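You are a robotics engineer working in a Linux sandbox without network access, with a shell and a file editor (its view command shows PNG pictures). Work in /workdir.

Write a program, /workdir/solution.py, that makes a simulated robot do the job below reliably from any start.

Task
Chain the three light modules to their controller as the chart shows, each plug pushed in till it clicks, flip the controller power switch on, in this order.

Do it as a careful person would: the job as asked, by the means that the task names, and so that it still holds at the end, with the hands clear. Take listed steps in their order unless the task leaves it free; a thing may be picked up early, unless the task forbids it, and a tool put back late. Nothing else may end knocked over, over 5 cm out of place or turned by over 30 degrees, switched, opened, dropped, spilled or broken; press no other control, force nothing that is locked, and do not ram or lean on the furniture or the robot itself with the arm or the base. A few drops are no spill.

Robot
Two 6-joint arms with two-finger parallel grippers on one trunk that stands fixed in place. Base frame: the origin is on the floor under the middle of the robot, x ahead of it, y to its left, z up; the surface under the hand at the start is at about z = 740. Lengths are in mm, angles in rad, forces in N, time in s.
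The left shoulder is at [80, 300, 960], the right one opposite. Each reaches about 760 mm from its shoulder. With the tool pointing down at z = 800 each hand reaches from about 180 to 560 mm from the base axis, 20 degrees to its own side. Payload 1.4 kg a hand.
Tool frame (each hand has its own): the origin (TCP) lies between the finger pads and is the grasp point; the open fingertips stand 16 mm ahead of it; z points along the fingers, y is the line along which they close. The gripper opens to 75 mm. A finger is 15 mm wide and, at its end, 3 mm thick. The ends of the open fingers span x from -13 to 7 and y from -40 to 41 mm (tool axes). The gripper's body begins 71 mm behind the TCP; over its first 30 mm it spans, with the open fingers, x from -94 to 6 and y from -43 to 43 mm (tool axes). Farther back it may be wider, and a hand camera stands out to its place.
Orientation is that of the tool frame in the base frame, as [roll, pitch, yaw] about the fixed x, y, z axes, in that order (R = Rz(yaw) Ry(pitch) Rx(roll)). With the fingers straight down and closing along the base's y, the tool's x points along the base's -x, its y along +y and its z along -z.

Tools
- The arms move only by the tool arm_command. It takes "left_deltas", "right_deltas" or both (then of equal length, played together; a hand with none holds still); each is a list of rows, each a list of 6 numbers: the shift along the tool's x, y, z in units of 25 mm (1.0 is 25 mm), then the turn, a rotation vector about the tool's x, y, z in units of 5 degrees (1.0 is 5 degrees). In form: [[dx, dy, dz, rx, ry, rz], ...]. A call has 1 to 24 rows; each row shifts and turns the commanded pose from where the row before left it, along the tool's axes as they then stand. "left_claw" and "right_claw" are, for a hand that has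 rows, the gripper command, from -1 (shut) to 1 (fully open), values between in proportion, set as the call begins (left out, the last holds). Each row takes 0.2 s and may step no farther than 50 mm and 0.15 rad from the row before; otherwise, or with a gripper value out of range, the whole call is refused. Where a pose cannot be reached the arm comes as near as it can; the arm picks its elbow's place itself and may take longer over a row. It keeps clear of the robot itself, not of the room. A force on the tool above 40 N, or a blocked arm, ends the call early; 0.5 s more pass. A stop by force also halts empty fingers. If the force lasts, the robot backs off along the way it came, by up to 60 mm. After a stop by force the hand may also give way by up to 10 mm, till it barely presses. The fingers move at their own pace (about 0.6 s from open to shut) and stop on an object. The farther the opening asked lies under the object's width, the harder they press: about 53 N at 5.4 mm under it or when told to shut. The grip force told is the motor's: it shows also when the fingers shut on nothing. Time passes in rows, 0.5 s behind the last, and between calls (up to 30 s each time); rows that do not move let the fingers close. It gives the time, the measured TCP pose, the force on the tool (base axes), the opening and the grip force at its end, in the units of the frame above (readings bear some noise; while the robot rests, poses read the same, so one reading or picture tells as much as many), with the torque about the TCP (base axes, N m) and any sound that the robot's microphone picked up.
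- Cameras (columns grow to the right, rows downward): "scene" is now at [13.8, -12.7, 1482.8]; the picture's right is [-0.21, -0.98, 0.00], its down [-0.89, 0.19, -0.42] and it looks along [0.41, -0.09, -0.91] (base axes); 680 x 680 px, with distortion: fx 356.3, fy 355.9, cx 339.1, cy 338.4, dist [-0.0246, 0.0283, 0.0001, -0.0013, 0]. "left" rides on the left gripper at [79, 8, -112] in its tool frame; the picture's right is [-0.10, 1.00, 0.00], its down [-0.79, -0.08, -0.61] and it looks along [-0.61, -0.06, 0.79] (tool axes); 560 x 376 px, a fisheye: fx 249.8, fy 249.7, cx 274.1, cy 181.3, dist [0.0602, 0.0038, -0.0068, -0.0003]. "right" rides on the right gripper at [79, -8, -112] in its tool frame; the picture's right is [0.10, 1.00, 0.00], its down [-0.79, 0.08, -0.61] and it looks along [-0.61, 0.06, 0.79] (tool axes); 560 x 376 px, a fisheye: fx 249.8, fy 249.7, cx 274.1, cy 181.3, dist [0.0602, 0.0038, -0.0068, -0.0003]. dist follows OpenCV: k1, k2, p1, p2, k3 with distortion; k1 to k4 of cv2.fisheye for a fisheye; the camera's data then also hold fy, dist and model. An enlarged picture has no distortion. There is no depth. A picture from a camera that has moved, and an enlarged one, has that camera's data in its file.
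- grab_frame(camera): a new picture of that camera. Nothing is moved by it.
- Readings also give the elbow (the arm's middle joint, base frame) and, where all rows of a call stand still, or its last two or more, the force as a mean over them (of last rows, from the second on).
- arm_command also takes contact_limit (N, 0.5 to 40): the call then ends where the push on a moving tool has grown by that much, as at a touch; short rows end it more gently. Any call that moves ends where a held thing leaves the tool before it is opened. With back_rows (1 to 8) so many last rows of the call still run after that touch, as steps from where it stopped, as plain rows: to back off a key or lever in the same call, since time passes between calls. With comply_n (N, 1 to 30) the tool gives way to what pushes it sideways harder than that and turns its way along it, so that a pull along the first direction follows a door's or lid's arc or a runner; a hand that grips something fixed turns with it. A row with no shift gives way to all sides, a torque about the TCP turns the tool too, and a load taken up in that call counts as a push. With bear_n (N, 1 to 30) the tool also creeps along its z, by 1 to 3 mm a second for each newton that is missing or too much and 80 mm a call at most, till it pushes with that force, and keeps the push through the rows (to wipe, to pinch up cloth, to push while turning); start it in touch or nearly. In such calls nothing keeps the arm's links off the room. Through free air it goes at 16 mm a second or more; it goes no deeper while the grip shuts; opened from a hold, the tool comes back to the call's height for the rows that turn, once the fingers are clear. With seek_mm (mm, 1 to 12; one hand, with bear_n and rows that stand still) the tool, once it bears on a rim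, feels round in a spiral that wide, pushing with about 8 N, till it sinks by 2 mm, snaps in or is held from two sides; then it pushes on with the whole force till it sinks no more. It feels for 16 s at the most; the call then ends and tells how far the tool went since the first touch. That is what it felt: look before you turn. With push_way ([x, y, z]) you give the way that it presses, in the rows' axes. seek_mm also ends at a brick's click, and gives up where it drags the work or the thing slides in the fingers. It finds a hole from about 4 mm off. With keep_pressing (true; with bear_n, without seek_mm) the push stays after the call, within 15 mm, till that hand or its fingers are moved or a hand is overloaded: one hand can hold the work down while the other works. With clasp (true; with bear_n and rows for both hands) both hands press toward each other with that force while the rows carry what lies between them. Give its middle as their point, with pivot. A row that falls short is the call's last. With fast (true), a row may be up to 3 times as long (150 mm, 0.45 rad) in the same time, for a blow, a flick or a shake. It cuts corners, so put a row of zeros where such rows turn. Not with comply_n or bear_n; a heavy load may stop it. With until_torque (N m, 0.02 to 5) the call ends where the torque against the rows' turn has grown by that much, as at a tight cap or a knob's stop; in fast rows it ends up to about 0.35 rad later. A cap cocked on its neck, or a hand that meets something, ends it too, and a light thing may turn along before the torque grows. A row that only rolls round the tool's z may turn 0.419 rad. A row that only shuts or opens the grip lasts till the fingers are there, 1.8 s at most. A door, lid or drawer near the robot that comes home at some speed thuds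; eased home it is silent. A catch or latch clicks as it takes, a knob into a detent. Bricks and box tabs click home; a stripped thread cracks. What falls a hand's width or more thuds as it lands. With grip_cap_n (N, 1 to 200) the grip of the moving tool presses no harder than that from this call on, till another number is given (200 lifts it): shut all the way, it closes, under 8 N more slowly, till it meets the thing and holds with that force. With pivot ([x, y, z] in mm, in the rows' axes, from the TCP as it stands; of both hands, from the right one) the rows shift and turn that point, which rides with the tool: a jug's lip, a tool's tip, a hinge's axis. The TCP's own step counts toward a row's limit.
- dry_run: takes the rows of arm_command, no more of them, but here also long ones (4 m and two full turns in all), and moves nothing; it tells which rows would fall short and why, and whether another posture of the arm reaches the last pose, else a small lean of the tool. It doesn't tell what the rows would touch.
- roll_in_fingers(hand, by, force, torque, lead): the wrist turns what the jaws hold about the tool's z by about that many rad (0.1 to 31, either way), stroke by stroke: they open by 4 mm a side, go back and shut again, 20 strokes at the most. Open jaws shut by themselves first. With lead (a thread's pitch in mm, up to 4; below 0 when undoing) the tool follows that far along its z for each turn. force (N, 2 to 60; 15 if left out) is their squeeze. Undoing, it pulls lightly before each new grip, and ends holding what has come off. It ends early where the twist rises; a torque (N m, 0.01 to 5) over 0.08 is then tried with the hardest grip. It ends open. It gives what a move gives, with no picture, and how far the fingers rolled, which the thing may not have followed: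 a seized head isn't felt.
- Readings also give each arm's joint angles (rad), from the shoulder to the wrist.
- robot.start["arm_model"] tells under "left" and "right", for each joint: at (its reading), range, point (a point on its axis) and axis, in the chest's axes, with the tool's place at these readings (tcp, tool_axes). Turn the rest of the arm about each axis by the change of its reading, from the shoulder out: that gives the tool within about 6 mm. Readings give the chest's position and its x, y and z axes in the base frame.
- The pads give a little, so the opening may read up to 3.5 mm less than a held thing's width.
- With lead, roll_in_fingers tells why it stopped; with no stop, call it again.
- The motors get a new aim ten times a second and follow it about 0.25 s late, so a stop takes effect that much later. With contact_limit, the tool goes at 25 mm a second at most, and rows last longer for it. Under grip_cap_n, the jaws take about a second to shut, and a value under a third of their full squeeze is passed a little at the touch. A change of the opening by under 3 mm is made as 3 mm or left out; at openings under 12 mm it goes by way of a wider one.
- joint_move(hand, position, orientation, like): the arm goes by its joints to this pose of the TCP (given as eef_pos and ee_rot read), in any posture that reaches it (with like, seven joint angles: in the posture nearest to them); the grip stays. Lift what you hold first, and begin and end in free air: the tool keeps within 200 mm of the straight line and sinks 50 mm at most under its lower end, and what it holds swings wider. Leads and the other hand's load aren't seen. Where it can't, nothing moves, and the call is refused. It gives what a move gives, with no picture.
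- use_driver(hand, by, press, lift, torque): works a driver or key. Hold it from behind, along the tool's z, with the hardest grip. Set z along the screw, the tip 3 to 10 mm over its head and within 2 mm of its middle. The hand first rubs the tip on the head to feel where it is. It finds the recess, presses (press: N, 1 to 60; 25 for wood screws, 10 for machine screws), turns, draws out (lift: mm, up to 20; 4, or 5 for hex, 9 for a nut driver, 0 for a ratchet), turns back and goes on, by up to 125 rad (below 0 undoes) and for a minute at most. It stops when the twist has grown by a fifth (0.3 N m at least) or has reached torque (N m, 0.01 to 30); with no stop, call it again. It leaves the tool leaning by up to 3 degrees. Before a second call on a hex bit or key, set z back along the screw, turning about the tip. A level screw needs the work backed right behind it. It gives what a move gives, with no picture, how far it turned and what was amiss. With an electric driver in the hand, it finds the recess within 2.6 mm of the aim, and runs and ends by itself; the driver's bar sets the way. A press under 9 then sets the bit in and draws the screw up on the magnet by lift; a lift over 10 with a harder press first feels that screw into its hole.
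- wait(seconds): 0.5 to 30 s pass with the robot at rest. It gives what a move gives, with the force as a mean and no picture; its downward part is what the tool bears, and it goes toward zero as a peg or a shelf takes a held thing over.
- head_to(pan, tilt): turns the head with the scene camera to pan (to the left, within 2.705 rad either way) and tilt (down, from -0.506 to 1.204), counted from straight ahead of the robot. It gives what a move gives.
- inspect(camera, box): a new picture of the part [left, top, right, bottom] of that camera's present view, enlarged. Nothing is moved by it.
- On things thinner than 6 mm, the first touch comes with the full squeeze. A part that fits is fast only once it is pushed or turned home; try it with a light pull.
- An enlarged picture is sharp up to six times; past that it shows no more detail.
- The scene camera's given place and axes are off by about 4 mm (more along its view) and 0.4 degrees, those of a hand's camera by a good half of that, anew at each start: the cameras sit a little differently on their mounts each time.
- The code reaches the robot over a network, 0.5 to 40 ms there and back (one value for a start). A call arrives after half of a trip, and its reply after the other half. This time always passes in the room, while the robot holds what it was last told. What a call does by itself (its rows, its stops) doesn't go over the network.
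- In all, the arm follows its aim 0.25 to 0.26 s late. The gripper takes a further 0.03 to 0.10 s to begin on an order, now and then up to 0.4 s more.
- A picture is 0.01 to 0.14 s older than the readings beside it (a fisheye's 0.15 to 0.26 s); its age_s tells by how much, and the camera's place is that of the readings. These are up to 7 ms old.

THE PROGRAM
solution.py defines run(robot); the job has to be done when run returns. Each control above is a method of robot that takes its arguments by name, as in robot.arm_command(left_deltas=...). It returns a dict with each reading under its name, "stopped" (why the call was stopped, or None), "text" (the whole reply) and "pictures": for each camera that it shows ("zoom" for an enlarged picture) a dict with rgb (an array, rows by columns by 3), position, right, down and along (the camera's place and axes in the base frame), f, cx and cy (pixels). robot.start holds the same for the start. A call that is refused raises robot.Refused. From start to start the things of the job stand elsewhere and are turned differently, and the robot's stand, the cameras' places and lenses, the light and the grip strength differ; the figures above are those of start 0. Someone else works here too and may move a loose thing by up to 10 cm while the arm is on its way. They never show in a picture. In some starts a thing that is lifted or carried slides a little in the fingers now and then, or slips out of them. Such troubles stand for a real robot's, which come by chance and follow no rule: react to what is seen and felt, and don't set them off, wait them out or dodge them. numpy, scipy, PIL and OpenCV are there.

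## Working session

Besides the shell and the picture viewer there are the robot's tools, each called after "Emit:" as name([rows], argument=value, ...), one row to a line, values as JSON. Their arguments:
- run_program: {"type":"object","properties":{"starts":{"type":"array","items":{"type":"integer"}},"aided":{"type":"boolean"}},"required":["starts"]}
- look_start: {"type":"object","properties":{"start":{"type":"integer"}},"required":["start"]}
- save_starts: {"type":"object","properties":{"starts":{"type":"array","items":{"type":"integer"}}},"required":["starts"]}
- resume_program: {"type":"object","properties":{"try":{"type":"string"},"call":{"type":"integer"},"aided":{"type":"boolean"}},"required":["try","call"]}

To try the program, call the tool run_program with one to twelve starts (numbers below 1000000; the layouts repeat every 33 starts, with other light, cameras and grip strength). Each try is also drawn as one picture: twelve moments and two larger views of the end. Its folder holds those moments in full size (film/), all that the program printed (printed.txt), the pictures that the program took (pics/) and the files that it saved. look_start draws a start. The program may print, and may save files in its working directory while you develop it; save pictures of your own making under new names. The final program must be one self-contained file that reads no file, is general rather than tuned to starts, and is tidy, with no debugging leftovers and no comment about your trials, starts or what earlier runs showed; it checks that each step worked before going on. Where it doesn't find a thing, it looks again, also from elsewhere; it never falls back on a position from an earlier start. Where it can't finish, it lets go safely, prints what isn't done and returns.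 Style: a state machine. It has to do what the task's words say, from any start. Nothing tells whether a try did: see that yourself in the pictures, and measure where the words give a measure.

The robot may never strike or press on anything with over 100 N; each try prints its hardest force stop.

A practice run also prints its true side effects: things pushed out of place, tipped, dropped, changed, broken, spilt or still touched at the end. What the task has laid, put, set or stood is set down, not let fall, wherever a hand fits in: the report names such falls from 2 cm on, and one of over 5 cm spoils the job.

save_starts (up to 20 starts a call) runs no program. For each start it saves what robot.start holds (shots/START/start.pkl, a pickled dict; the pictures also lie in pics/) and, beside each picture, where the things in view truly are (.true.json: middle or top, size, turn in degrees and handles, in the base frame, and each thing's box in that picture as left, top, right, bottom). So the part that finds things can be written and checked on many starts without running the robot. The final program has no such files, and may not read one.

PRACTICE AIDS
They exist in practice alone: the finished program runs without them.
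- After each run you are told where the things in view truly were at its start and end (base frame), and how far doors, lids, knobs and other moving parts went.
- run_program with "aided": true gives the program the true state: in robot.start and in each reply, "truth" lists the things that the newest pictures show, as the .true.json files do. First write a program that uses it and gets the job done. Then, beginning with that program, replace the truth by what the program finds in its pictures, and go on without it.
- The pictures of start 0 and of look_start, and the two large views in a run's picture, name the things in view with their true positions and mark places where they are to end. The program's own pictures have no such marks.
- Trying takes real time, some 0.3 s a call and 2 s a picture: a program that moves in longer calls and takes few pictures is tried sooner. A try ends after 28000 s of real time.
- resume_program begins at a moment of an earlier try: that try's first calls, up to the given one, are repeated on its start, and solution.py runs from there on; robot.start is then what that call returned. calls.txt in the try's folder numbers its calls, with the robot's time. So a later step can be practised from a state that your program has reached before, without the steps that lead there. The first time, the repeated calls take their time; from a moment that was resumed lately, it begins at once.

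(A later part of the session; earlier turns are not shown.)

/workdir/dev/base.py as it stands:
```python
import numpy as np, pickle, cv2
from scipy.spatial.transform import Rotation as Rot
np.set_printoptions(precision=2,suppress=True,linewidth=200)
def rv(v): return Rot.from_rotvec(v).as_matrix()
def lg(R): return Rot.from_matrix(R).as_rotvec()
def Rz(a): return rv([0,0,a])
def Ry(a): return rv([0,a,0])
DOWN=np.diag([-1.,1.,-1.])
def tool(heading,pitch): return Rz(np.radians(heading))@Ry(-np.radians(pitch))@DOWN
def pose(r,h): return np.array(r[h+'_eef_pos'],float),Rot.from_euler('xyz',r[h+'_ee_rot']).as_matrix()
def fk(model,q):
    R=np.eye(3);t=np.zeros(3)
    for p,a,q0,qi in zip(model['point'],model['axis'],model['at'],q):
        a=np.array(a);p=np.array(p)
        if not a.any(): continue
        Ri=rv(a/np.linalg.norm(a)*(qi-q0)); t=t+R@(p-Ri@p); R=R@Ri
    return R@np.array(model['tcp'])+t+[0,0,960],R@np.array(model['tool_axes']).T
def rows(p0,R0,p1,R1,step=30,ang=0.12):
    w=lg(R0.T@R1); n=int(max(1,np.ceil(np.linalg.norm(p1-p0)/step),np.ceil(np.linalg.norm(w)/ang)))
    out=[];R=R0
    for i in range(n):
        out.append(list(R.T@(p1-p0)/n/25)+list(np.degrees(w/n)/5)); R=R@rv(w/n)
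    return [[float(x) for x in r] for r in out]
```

```bash
cd /workdir; d=$(ls -d runs/* | tail -1); cat $d/printed.txt; ls $d/pics
```

```text
go t 2.1 err [-2.4  0.5  2.2] [-0.45  0.42 -0.41] F [-0.6, 0.6, 1.7] None [] [0.529, 0.489, 0.0, 1.831, 0.44, 1.773, 0.485]
clock: 2.1
left_eef_pos: [427.6, 100.5, 832.2]
left_ee_rot: [-3.133, 0.429, 3.138]
left_force: [-0.6, 0.6, 1.7]
left_wrist_torque: [0.03, 0.1, -0.05]
left_opening: 75.0
left_grip_force: 0.0
left_joint angles: [0.529, 0.489, 0.0, 1.831, 0.44, 1.773, 0.485]
left_elbow: [183.8, 226.8, 1193.0]
right_eef_pos: [311.9, -553.3, 887.1]
right_ee_rot: [-3.119, 0.004, 3.137]
right_force: [0.4, 0.0, 0.4]
right_wrist_torque: [0.0, 0.03, 0.02]
right_opening: 75.0
right_grip_force: 0.0
right_joint angles: [-0.702, 0.482, 0.0, 1.597, 1.047, 1.587, -0.696]
right_elbow: [168.8, -391.9, 1194.1]
left joints allow a turn about the tool's z of: [2.618, -1.571]
chest position: [-0.1, -0.2, 960.1]
chest axes: [[1.0, 0.0, 0.0], [0.0, 1.0, 0.0], [0.0, 0.0, 1.0]]
head pan, tilt: [-0.354, 1.197]
go t 2.9 err [-2.5  0.3  2.1] [-0.45  0.42 -0.53] F [-1.9, 1.5, 0.1] None [] [0.531, 0.489, 0.0, 1.831, 0.44, 1.773, 0.483]
go t 3.6 err [-2.5  0.3  2.1] [-0.45  0.42 -0.53] F [-1.9, 1.6, 0.2] None [] [0.531, 0.489, 0.0, 1.831, 0.44, 1.773, 0.483]
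go t 4.3 err [-2.5  0.2  2.1] [-0.45  0.42 -0.53] F [-1.4, 1.6, -0.5] None [] [0.531, 0.489, 0.0, 1.831, 0.44, 1.773, 0.483]
go t 5.7 err [-4.9  0.3  2.8] [0.08 0.48 0.36] F [-3.7, 0.6, 1.1] None [] [0.501, 0.649, 0.0, 1.747, 0.367, 1.775, 0.466]
go t 6.5 err [-3.9  0.8  2.8] [0.08 0.42 0.3 ] F [-2.9, 1.0, 0.6] None [] [0.501, 0.651, 0.0, 1.744, 0.367, 1.775, 0.468]
go t 7.2 err [-3.6  1.1  2.4] [0.03 0.42 0.28] F [-1.8, 1.1, 0.5] None [] [0.501, 0.654, 0.0, 1.74, 0.367, 1.775, 0.468]
go t 7.9 err [-3.2  0.7  2.9] [0.03 0.31 0.22] F [-4.6, 1.9, 1.3] None [] [0.504, 0.656, 0.0, 1.737, 0.367, 1.775, 0.468]
go t 8.6 err [-1.3  0.6  3.3] [-0.08  0.08  0.17] F [-2.8, 1.7, 0.9] None [] [0.504, 0.658, 0.0, 1.73, 0.367, 1.775, 0.468]
go t 9.3 err [-1.1  0.1  3.3] [-0.08  0.08  0.28] F [-1.9, 0.2, 1.0] None [] [0.503, 0.658, 0.0, 1.73, 0.367, 1.775, 0.468]
go t 10.1 err [-0.8 -0.4  3.1] [-0.08  0.08  0.28] F [-1.5, 0.3, 0.7] None [] [0.503, 0.658, 0.0, 1.73, 0.367, 1.775, 0.468]
go t 10.8 err [-0.4 -0.9  3.2] [-0.19  0.02  0.29] F [-0.8, 0.8, 2.1] None [] [0.501, 0.658, 0.0, 1.73, 0.365, 1.775, 0.466]
go t 11.5 err [-0.6 -2.   3. ] [-0.08  0.08  0.34] F [-1.0, -0.4, 1.3] None [] [0.501, 0.658, 0.0, 1.73, 0.365, 1.775, 0.466]
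go t 12.2 err [-0.6 -2.   2.3] [-0.19  0.02  0.29] F [2.0, -1.8, 1.0] None [] [0.499, 0.658, 0.0, 1.731, 0.365, 1.775, 0.466]
go t 12.9 err [-0.6 -1.9  1. ] [-0.08  0.08  0.4 ] F [1.7, -0.4, -0.4] None [] [0.501, 0.658, 0.0, 1.731, 0.365, 1.775, 0.466]
go t 13.6 err [-0.6 -1.9  0. ] [-0.08  0.08  0.4 ] F [-0.2, 0.1, 1.3] None [] [0.499, 0.658, 0.0, 1.73, 0.365, 1.775, 0.466]
go t 14.4 err [-0.6 -1.8 -0.9] [-0.08  0.08  0.4 ] F [0.9, -1.2, 0.2] None [] [0.499, 0.658, 0.0, 1.731, 0.365, 1.775, 0.466]
go t 15.1 err [-0.6 -1.8  0. ] [-0.08  0.08  0.4 ] F [0.0, 1.7, 0.2] None [] [0.499, 0.658, 0.0, 1.73, 0.367, 1.775, 0.466]
go t 15.8 err [-0.6 -1.8  0.9] [-0.08  0.08  0.4 ] F [0.6, -0.6, 0.5] None [] [0.499, 0.658, 0.0, 1.73, 0.365, 1.775, 0.466]
go t 16.5 err [-0.6 -1.7  1.9] [-0.08  0.08  0.4 ] F [0.2, 0.4, 0.9] None [] [0.499, 0.658, 0.0, 1.73, 0.365, 1.775, 0.466]
go t 17.2 err [-0.4 -1.8  2.9] [-0.19  0.02  0.29] F [0.1, 0.0, 1.4] None [] [0.499, 0.658, 0.0, 1.731, 0.365, 1.775, 0.466]
go t 18.6 err [-0.2  0.5  4.7] [-0.55 -0.1  -0.35] F [-4.4, 5.6, 0.5] None [] [0.71, 0.899, 0.0, 1.283, 0.613, 1.843, 0.66]
{'stopped': None, 'text': "left hand would fall short: row 1 (row 1: the arm can't take that pose from this posture; short by 295.0 mm and 0.0 rad; no clear posture reaches the last pose from here)", 'left hand would fall short': "row 1 (row 1: the arm can't take that pose from this posture; short by 295.0 mm and 0.0 rad; no clear posture reaches the last pose from here)", 'truth': [{'name': 'yellow patch lead', 'centre': [408.0, -200.0, 743.0], 'corners': [[389.0, -246.0, 742.0], [448.0, -236.0, 742.0], [437.0, -119.0, 747.0], [341.0, -146.0, 747.0]], 'top_z': 747.0}, {'name': 'yellow plug', 'centre': [334.0, -123.0, 747.0], 'size': [16.0, 14.0, 51.0], 'yaw': 16.0,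 'tilt': 90, 'foot_top_z': [740.0, 754.0]}, {'name': 'yellow plug', 'centre': [430.0, -96.0, 747.0], 'size': [16.0, 14.0, 51.0], 'yaw': 16.0, 'tilt': 90, 'foot_top_z': [740.0, 754.0]}, {'name': 'blue patch lead', 'centre': [424.0, -447.0, 743.0], 'corners': [[436.0, -532.0, 747.0], [473.0, -425.0, 742.0], [406.0, -400.0, 742.0], [347.0, -485.0, 747.0]], 'top_z': 747.0}, {'name': 'blue plug', 'centre': [425.0, -553.0, 747.0], 'size': [16.0, 14.0, 51.0], 'yaw': 152.0, 'tilt': 90, 'foot_top_z': [740.0, 754.0]}, {'name': 'blue plug', 'centre': [336.0, -506.0, 747.0], 'size': [16.0, 14.0, 51.0], 'yaw': 152.0, 'tilt': 90, 'foot_top_z': [740.0, 754.0]}, {'name': 'red patch lead', 'centre': [405.0, 133.0, 743.0], 'corners': [[436.0, 94.0, 742.0], [468.0, 192.0, 747.0], [370.0, 211.0, 747.0], [360.0, 102.0, 742.0]], 'top_z': 747.0}, {'name': 'red plug', 'centre': [375.0, 234.0, 747.0], 'size': [16.0, 14.0, 51.0], 'yaw': -11.0, 'tilt': 90, 'foot_top_z': [740.0, 754.0]}, {'name': 'red plug', 'centre': [473.0, 215.0, 747.0], 'size': [16.0, 14.0, 51.0], 'yaw': -11.0, 'tilt': 90, 'foot_top_z': [740.0, 754.0]}, {'name': 'controller power switch', 'centre': [555.0, 120.0, 819.0], 'handles': [[544.0, 120.0, 823.0]], 'moves': 'turns', 'axis': [0.0, -1.0, 0.0], 'pivot': [555.0, 120.0, 818.0], 'now': -7.0, 'shut_open': [-7.0, 7.0]}, {'name': 'wiring chart', 'centre': [762.0, -237.0, 873.0], 'size': [420.0, 193.0, 265.0], 'yaw': -92.0, 'tilt': 0, 'foot_top_z': [740.0, 1005.0]}], 'pictures': {}}
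000_left.json
000_left.png
000_right.json
000_right.png
000_scene.json
000_scene.png
025_left.json
025_left.png
027_left.json
027_left.png
028_zoom.json
028_zoom.png
029_scene.json
029_scene.png
```

```bash
cd /workdir; cat > dev/mont.py <<'EOF'
import sys
from PIL import Image, ImageDraw
def mont(files,out,cols=3,scale=1.0):
    ims=[Image.open(f).convert('RGB') for f in files]
    if scale!=1: ims=[i.resize((int(i.width*scale),int(i.height*scale)),Image.LANCZOS) for i in ims]
    w=max(i.width for i in ims);h=max(i.height for i in ims)
    W=Image.new('RGB',(w*min(cols,len(ims)),h*((len(ims)+cols-1)//cols)))
    for k,i in enumerate(ims):
        ImageDraw.Draw(i).text((3,3),files[k].split('/')[-1],fill=(255,255,0))
        W.paste(i,((k%cols)*w,(k//cols)*h))
    W.save(out)
if __name__=='__main__':
    mont(sys.argv[3:],'/workdir/v/m.png',int(sys.argv[1]),float(sys.argv[2]))
EOF
d=runs/004_start30/pics; python3 dev/mont.py 2 1 $d/025_left.png $d/027_left.png $d/028_zoom.png $d/029_scene.png
```

```text
(no output)
```

View /workdir/v/m.png

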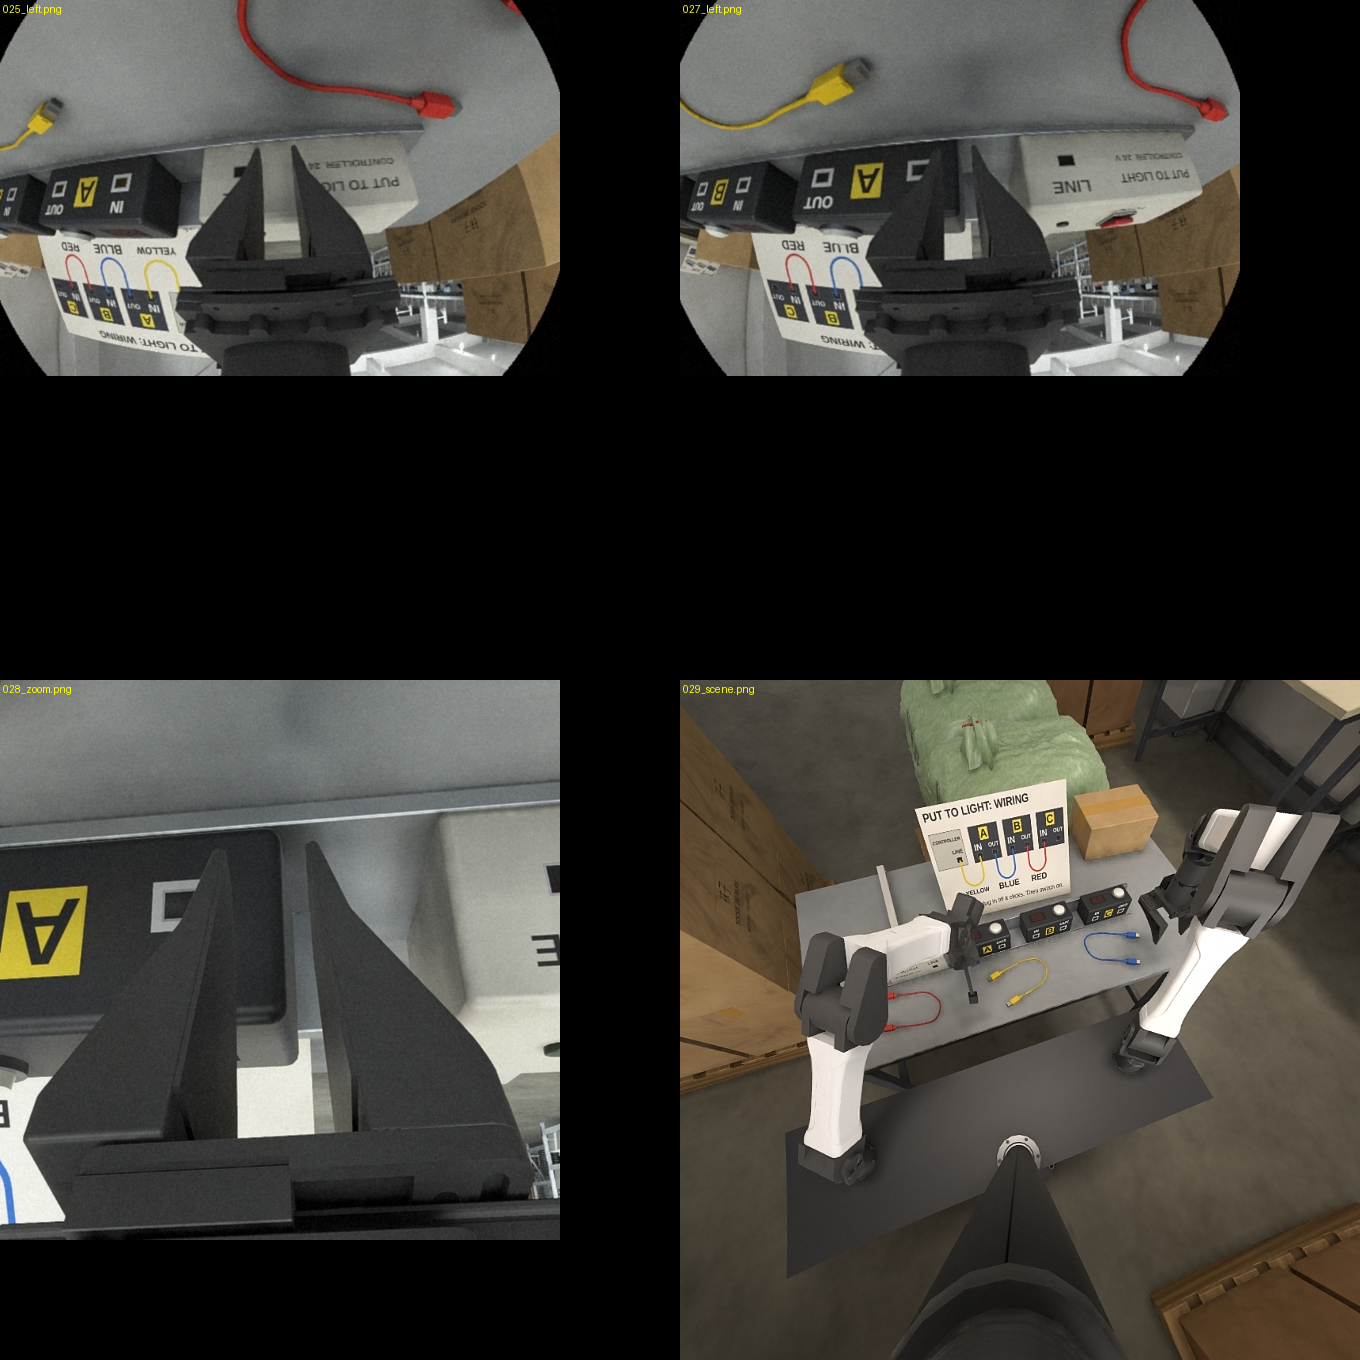

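View /workdir/runs/004_start30/film.png

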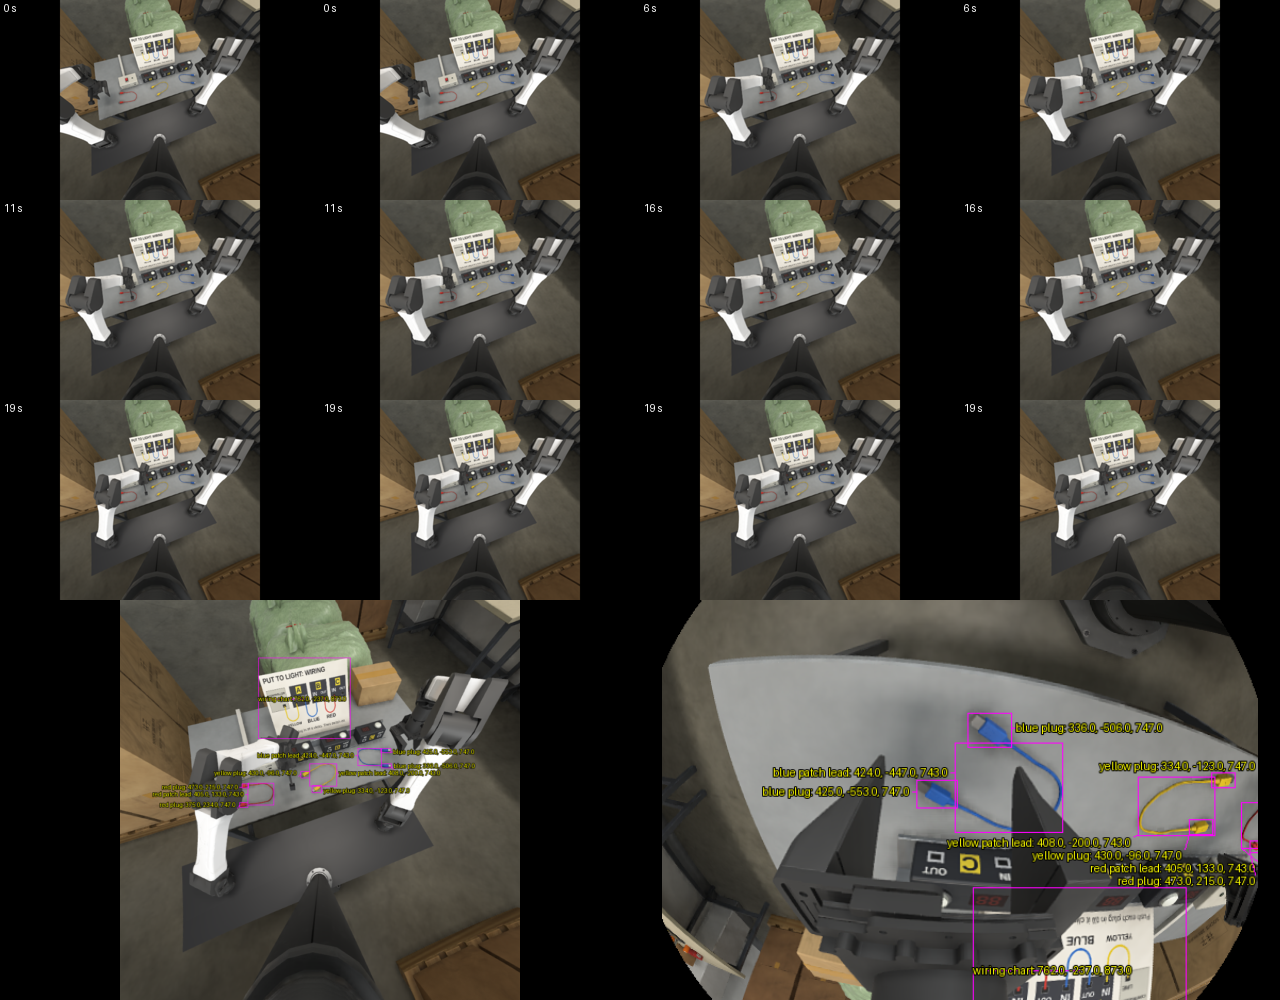

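```bash
cd /workdir; cat >> dev/base.py <<'EOF'
def axes(c): return np.array([c['right'],c['down'],c['along']],float)
def proj(c,P):
    X=(np.asarray(P,float)-c['position'])@axes(c).T
    x,y=X[...,0]/X[...,2],X[...,1]/X[...,2]
    m=c.get('model'); d=c.get('dist')
    if m=='fisheye':
        r=np.hypot(X[...,0],X[...,1])+1e-9; t=np.arctan2(r,X[...,2]); s=t*(1+d[0]*t**2+d[1]*t**4+d[2]*t**6+d[3]*t**8)/r; x,y=X[...,0]*s,X[...,1]*s
    elif m=='radial':
        r2=x*x+y*y; k=1+d[0]*r2+d[1]*r2**2+d[4]*r2**3
        x,y=x*k+2*d[2]*x*y+d[3]*(r2+2*x*x),y*k+d[2]*(r2+2*y*y)+2*d[3]*x*y
    return np.stack([c['f']*x+c['cx'],c.get('fy',c['f'])*y+c['cy']],-1)
def back(c,uv,ax,val):
    uv=np.asarray(uv,float)
    d=np.stack([(uv[...,0]-c['cx'])/c['f'],(uv[...,1]-c['cy'])/c['f'],np.ones(uv.shape[:-1])],-1)@axes(c)
    return c['position']+d*((val-c['position'][ax])/d[...,ax])[...,None]
EOF
python3 -c "
exec(open('dev/base.py').read())
o=pickle.load(open('runs/003_start30/out.pkl','rb'))
c=o['ctl']['pictures']['zoom']
print('switch',back(c,[241,280],2,821))
print('ctl top',back(c,[[76,245],[415,150],[462,312],[112,415]],2,814))
print('ctl bottom',back(c,[[168,482],[493,380]],2,744))
print('plate',back(c,[[120,497],[680,325]],2,744))
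for x in (508,510,512,515):print('line',back(c,[416,377],0,x))
c=o['a']['pictures']['zoom']
print('A bottom',back(c,[[178,528],[448,447]],2,744))
print('A top',back(c,[[120,355],[405,272],[445,365],[150,457]],2,804))
for x in (508,510,512,515):print('a',back(c,[[225,487],[395,435],[310,454],[596,376]],0,x))
"

```

```text
switch [551.49 115.91 821.  ]
ctl top [[604.6  187.66 814.  ]
 [602.93  20.9  814.  ]
 [503.28  23.07 814.  ]
 [504.8  188.47 814.  ]]
ctl bottom [[509.02 191.07 744.  ]
 [509.97  23.08 744.  ]]
plate [[508.92 215.15 744.  ]
 [508.38 -76.93 744.  ]]
line [508.    57.07 768.7 ]
line [510.    57.37 765.87]
line [512.    57.68 763.03]
line [515.    58.14 758.78]
A bottom [[ 509.33  -29.39  744.  ]
 [ 507.93 -177.36  744.  ]]
A top [[ 575.    -29.72  804.  ]
 [ 574.59 -179.67  804.  ]
 [ 513.23 -179.41  804.  ]
 [ 511.65  -27.14  804.  ]]
a [[ 508.    -58.19  767.98]
 [ 508.   -149.19  767.87]
 [ 508.   -104.    773.62]
 [ 508.   -260.2   765.67]]
a [[ 510.    -58.35  765.14]
 [ 510.   -149.7   765.03]
 [ 510.   -104.34  770.8 ]
 [ 510.   -261.17  762.82]]
a [[ 512.    -58.5   762.3 ]
 [ 512.   -150.22  762.2 ]
 [ 512.   -104.68  767.98]
 [ 512.   -262.13  759.97]]
a [[ 515.    -58.73  758.04]
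 [ 515.   -151.    757.94]
 [ 515.   -105.18  763.76]
 [ 515.   -263.57  755.69]]
```

```bash
cd /workdir; cat >> dev/base.py <<'EOF'
class Arm:
    def __init__(s,robot,h,log):
        s.robot,s.h,s.log=robot,h,log; s.r=robot.start
        s.cp,s.cR=pose(s.r,h)
        c=s.r['pictures'][h]; s.cam=c
        s.camp=s.cR.T@(c['position']-s.cp); s.camR=axes(c)@s.cR
    def go(s,p,R=None,claw=None,step=30,**k):
        p=np.array(p,float); R=s.cR if R is None else R
        rr=rows(s.cp,s.cR,p,R,step)
        if claw is not None: k[s.h+'_claw']=claw
        for i in range(0,len(rr),24):
            s.r=s.robot.arm_command(**{s.h+'_deltas':rr[i:i+24]},**k)
        s.cp,s.cR=p,R
        s.show(); return s.r
    def show(s,tag=''):
        q,Q=pose(s.r,s.h);h=s.h;r=s.r
        extra=[l for l in r['text'].split('\n') if not l.startswith(('left','right','chest','head','clock'))]
        print(tag,h[0],'t',r['clock'],'at',q,'err',q-s.cp,np.degrees(lg(Q@s.cR.T)),'F',r[h+'_force'],'op',r[h+'_opening'],r[h+'_grip_force'],r['stopped'],extra)
    def view(s):
        p,R=pose(s.r,s.h); A=s.camR@R.T
        return dict(s.cam,position=p+R@s.camp,right=A[0],down=A[1],along=A[2])
    def zoom(s,P,half,tag=''):
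        c=s.view(); u=proj(c,P); k=c['f']*half/np.linalg.norm(P-c['position'])
        box=[max(0,u[0]-k),max(0,u[1]-k),min(560,u[0]+k),min(376,u[1]+k)]
        r=s.robot.inspect(camera=s.h,box=[int(b) for b in box])
        s.log.append(dict(tag=tag,hand=s.h,pic=r['pictures']['zoom'],pose=pose(s.r,s.h),q=s.r[s.h+'_joint angles'],op=s.r[s.h+'_opening'],truth=r.get('truth'),box=box))
        return r
    def frame(s,tag=''):
        r=s.robot.grab_frame(camera=s.h)
        s.log.append(dict(tag=tag,hand=s.h,pic=r['pictures'][s.h],pose=pose(s.r,s.h),q=s.r[s.h+'_joint angles'],op=s.r[s.h+'_opening'],truth=r.get('truth')))
        return r
def szoom(robot,cam,P,half,log,tag=''):
    u=proj(cam,P); k=cam['f']*half/np.linalg.norm(np.array(P)-cam['position'])
    r=robot.inspect(camera='scene',box=[int(b) for b in (u[0]-k,u[1]-k,u[0]+k,u[1]+k)])
    log.append(dict(tag=tag,hand='scene',pic=r['pictures']['zoom'],truth=r.get('truth')))
    return r
EOF
cat > dev/t2.py <<'EOF'
def run(robot):
    log=[]
    L=Arm(robot,'left',log);R=Arm(robot,'right',log)
    sc=robot.start['pictures']['scene']
    for y in (105,-105,-310,-515): szoom(robot,sc,[520,y,780],130,log,'s%d'%y)
    A=np.array
    L.go([440,110,850],tool(0,25))
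    for y in (150,60):
        L.go([470,y,800],tool(0,30)); L.zoom(A([510,y,778.]),50,'c%d'%y)
    L.go([470,-20,800],tool(0,30)); L.zoom(A([510,0,778.]),110,'ca')
    L.go([470,-100,800],tool(0,30)); L.zoom(A([510,-105,775.]),80,'A')
    L.zoom(A([510,-60,768.]),25,'Ain')
    L.go([460,100,860],tool(0,0)); L.go([560,120,850],tool(0,0)); L.zoom(A([555,120,820.]),40,'sw')
    L.go([400,250,880],tool(0,0))
    R.go([400,-450,880],tool(0,25))
    for y in (-515,-410,-310,-205,-105):
        R.go([470,y,800],tool(0,30)); R.zoom(A([510,y,775.]),85,'m%d'%y)
    R.go([400,-100,860],tool(0,20))
    P=A([430,-96,747.])
    R.go(P+[20,0,30],tool(16,25)); R.zoom(P,35,'side')
    R.go(P+[-10,0,70],tool(60,20))
    R.go(P+[0,10,25],tool(106,25)); R.zoom(P,35,'back')
    R.go(P+[0,0,90],tool(16,0))
    R.go(P+[0,-10,35],tool(-50,20)); R.zoom(P,35,'front')
    R.go(P+[0,0,90],tool(16,-10))
    R.go(P+[25,0,25],tool(16,-10)); R.zoom(P,35,'top')
    R.go(P+[0,0,120],tool(0,0))
    pickle.dump(log,open('out.pkl','wb'))
EOF
cat dev/base.py dev/t2.py > solution.py
```

```text
(no output)
```

Emit:
run_program(starts=[30], aided=true)

```text
start 30: the program ran to its end; ended at 37 s after 42 calls; force stops 0; side effects: none; picture: runs/005_start30/film.png
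truly, at the start (base frame, mm): yellow patch lead middle [408.0, -200.0, 743.0]; yellow plug middle [334.0, -123.0, 747.0], turned 16.0 degrees; yellow plug middle [430.0, -96.0, 747.0], turned 16.0 degrees; blue patch lead middle [424.0, -447.0, 743.0]; blue plug middle [425.0, -553.0, 747.0], turned 152.0 degrees; blue plug middle [336.0, -506.0, 747.0], turned 152.0 degrees; red patch lead middle [405.0, 133.0, 743.0]; red plug middle [375.0, 234.0, 747.0], turned -11.0 degrees; red plug middle [473.0, 215.0, 747.0], turned -11.0 degrees; controller power switch middle [555.0, 120.0, 819.0], turned to -7.0 degrees (shut -7.0, open 7.0)
truly, at the end (base frame, mm): yellow patch lead middle [408.0, -200.0, 743.0]; yellow plug middle [334.0, -123.0, 747.0], turned 16.0 degrees; yellow plug middle [430.0, -96.0, 747.0], turned 16.0 degrees; blue patch lead middle [424.0, -447.0, 743.0]; blue plug middle [425.0, -553.0, 747.0], turned 152.0 degrees; blue plug middle [336.0, -506.0, 747.0], turned 152.0 degrees; red patch lead middle [405.0, 133.0, 743.0]; red plug middle [375.0, 234.0, 747.0], turned -11.0 degrees; red plug middle [473.0, 215.0, 747.0], turned -11.0 degrees; controller power switch middle [555.0, 120.0, 819.0], turned to -7.0 degrees (shut -7.0, open 7.0); wiring chart middle [762.0, -237.0, 873.0], turned -92.0 degrees
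truly, parts that move: controller power switch turns from -7 (shut) to 7 (open) degrees: -7 at the start, -7 to -7 on the way, -7 at the end
 [471.9 147.3 807.4] err [ 1.9 -2.7  7.4] [-0.52 -0.71  0.3 ] F [-0.7, -1.0, 2.2] op 75.0 0.1 None []
 l t 4.3 at [468.5  60.2 804. ] err [-1.5  0.2  4. ] [-0.77 -0.2  -0.24] F [-3.8, 3.7, -0.3] op 75.0 0.0 None []
 l t 5.4 at [470.1 -19.9 805.5] err [0.1 0.1 5.5] [-0.87 -0.08 -0.18] F [-4.9, 5.5, 1.2] op 75.0 0.1 None []
 l t 6.6 at [ 471.  -100.1  808.2] err [ 1.  -0.1  8.2] [-0.97 -0.14 -0.24] F [-8.3, 9.6, -0.1] op 75.0 0.1 None []
 l t 8.5 at [457.3 101.5 851.2] err [-2.7  1.5 -8.8] [ 0.66  1.03 -0.03] F [3.9, -2.8, -0.6] op 75.0 0.3 None []
 l t 9.4 at [493.7 108.7 852.2] err [-66.3 -11.3   2.2] [0.61 0.63 0.09] F [6.2, -1.8, -0.7] op 75.0 0.1 None []
 l t 11.4 at [337.  238.4 879.9] err [-63.  -11.6  -0.1] [ 0.38 -0.29  0.09] F [3.5, -1.9, 0.0] op 75.0 0.0 None []
 r t 12.9 at [ 399.5 -453.6  877.1] err [-0.5 -3.6 -2.9] [-0.19  1.05  0.01] F [5.2, -3.0, -0.5] op 75.0 0.1 None []
 r t 14.4 at [ 467.3 -512.5  801.9] err [-2.7  2.5  1.9] [-0.08  0.61 -0.37] F [-4.8, 4.2, 1.3] op 75.0 0.0 None []
 r t 15.8 at [ 469.  -409.2  794.4] err [-1.   0.8 -5.6] [0.43 0.84 0.56] F [3.3, -1.7, -1.2] op 75.0 0.0 None []
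 r t 17.1 at [ 468.7 -310.1  795.2] err [-1.3 -0.1 -4.8] [0.18 0.89 0.48] F [4.4, -0.7, -1.6] op 75.0 0.0 None []
 r t 18.4 at [ 470.6 -205.2  803.8] err [ 0.6 -0.2  3.8] [ 0.33 -0.59  0.57] F [-3.4, -1.5, 1.2] op 75.0 0.0 None []
 r t 19.8 at [ 469.9 -104.7  802.6] err [-0.1  0.3  2.6] [ 0.43 -0.19  0.57] F [-4.2, -2.7, -0.2] op 75.0 0.0 None []
 r t 21.1 at [ 399.4 -104.8  852.1] err [-0.6 -4.8 -7.9] [-1.12  0.68  0.38] F [0.7, -1.0, -3.0] op 75.0 0.0 None []
 r t 22.5 at [450.4 -95.7 781.5] err [0.4 0.3 4.5] [ 0.02 -0.39 -0.42] F [0.6, 2.3, 0.7] op 75.0 0.1 None []
 r t 24.5 at [417.8 -99.6 809.2] err [-2.2 -3.6 -7.8] [-0.64  0.85 -0.46] F [-3.7, -0.9, -1.4] op 75.0 0.1 None []
 r t 26.4 at [430.4 -86.5 775.4] err [ 0.4 -0.5  3.4] [-0.14 -0.61 -0.45] F [-0.2, 0.1, -0.3] op 75.0 0.1 None []
 r t 29.7 at [429.4 -95.  840.6] err [-0.6  1.   3.6] [ 0.7  -0.21  0.77] F [-8.0, -4.0, -0.2] op 75.0 0.1 None []
 r t 32.2 at [ 430.5 -106.9  780.2] err [ 0.5 -0.9 -1.8] [0.32 0.87 0.24] F [1.7, 0.6, -0.2] op 75.0 0.0 None []
 r t 35.0 at [431.9 -97.5 840.2] err [ 1.9 -1.5  3.2] [-0.18 -0.74 -0.32] F [-10.6, -5.2, 0.1] op 75.0 0.0 None []
 r t 36.1 at [448.1 -94.8 795.9] err [-6.9  1.2 23.9] [-0.74  0.41 -0.1 ] F [-10.1, -3.0, 5.2] op 74.8 0.1 None []
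 r t 37.4 at [431.4 -95.  864.6] err [ 1.4  1.  -2.4] [0.38 0.57 0.38] F [6.1, 3.3, 0.6] op 75.0 0.0 None []
```

```bash
cd /workdir; d=$(ls -d runs/* | tail -1); cat $d/printed.txt; python3 dev/mont.py 4 0.9 $(ls $d/pics/*zoom.png | tail -n +5)
```

```text
 l t 2.0 at [437.9 110.3 853.5] err [-2.1  0.3  3.5] [-0.55  0.42 -0.57] F [-2.4, 1.8, 1.6] op 75.0 0.0 None []
 l t 3.2 at [471.9 147.3 807.4] err [ 1.9 -2.7  7.4] [-0.52 -0.71  0.3 ] F [-0.7, -1.0, 2.2] op 75.0 0.1 None []
 l t 4.3 at [468.5  60.2 804. ] err [-1.5  0.2  4. ] [-0.77 -0.2  -0.24] F [-3.8, 3.7, -0.3] op 75.0 0.0 None []
 l t 5.4 at [470.1 -19.9 805.5] err [0.1 0.1 5.5] [-0.87 -0.08 -0.18] F [-4.9, 5.5, 1.2] op 75.0 0.1 None []
 l t 6.6 at [ 471.  -100.1  808.2] err [ 1.  -0.1  8.2] [-0.97 -0.14 -0.24] F [-8.3, 9.6, -0.1] op 75.0 0.1 None []
 l t 8.5 at [457.3 101.5 851.2] err [-2.7  1.5 -8.8] [ 0.66  1.03 -0.03] F [3.9, -2.8, -0.6] op 75.0 0.3 None []
 l t 9.4 at [493.7 108.7 852.2] err [-66.3 -11.3   2.2] [0.61 0.63 0.09] F [6.2, -1.8, -0.7] op 75.0 0.1 None []
 l t 11.4 at [337.  238.4 879.9] err [-63.  -11.6  -0.1] [ 0.38 -0.29  0.09] F [3.5, -1.9, 0.0] op 75.0 0.0 None []
 r t 12.9 at [ 399.5 -453.6  877.1] err [-0.5 -3.6 -2.9] [-0.19  1.05  0.01] F [5.2, -3.0, -0.5] op 75.0 0.1 None []
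 r t 14.4 at [ 467.3 -512.5  801.9] err [-2.7  2.5  1.9] [-0.08  0.61 -0.37] F [-4.8, 4.2, 1.3] op 75.0 0.0 None []
 r t 15.8 at [ 469.  -409.2  794.4] err [-1.   0.8 -5.6] [0.43 0.84 0.56] F [3.3, -1.7, -1.2] op 75.0 0.0 None []
 r t 17.1 at [ 468.7 -310.1  795.2] err [-1.3 -0.1 -4.8] [0.18 0.89 0.48] F [4.4, -0.7, -1.6] op 75.0 0.0 None []
 r t 18.4 at [ 470.6 -205.2  803.8] err [ 0.6 -0.2  3.8] [ 0.33 -0.59  0.57] F [-3.4, -1.5, 1.2] op 75.0 0.0 None []
 r t 19.8 at [ 469.9 -104.7  802.6] err [-0.1  0.3  2.6] [ 0.43 -0.19  0.57] F [-4.2, -2.7, -0.2] op 75.0 0.0 None []
 r t 21.1 at [ 399.4 -104.8  852.1] err [-0.6 -4.8 -7.9] [-1.12  0.68  0.38] F [0.7, -1.0, -3.0] op 75.0 0.0 None []
 r t 22.5 at [450.4 -95.7 781.5] err [0.4 0.3 4.5] [ 0.02 -0.39 -0.42] F [0.6, 2.3, 0.7] op 75.0 0.1 None []
 r t 24.5 at [417.8 -99.6 809.2] err [-2.2 -3.6 -7.8] [-0.64  0.85 -0.46] F [-3.7, -0.9, -1.4] op 75.0 0.1 None []
 r t 26.4 at [430.4 -86.5 775.4] err [ 0.4 -0.5  3.4] [-0.14 -0.61 -0.45] F [-0.2, 0.1, -0.3] op 75.0 0.1 None []
 r t 29.7 at [429.4 -95.  840.6] err [-0.6  1.   3.6] [ 0.7  -0.21  0.77] F [-8.0, -4.0, -0.2] op 75.0 0.1 None []
 r t 32.2 at [ 430.5 -106.9  780.2] err [ 0.5 -0.9 -1.8] [0.32 0.87 0.24] F [1.7, 0.6, -0.2] op 75.0 0.0 None []
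 r t 35.0 at [431.9 -97.5 840.2] err [ 1.9 -1.5  3.2] [-0.18 -0.74 -0.32] F [-10.6, -5.2, 0.1] op 75.0 0.0 None []
 r t 36.1 at [448.1 -94.8 795.9] err [-6.9  1.2 23.9] [-0.74  0.41 -0.1 ] F [-10.1, -3.0, 5.2] op 74.8 0.1 None []
 r t 37.4 at [431.4 -95.  864.6] err [ 1.4  1.  -2.4] [0.38 0.57 0.38] F [6.1, 3.3, 0.6] op 75.0 0.0 None []
```

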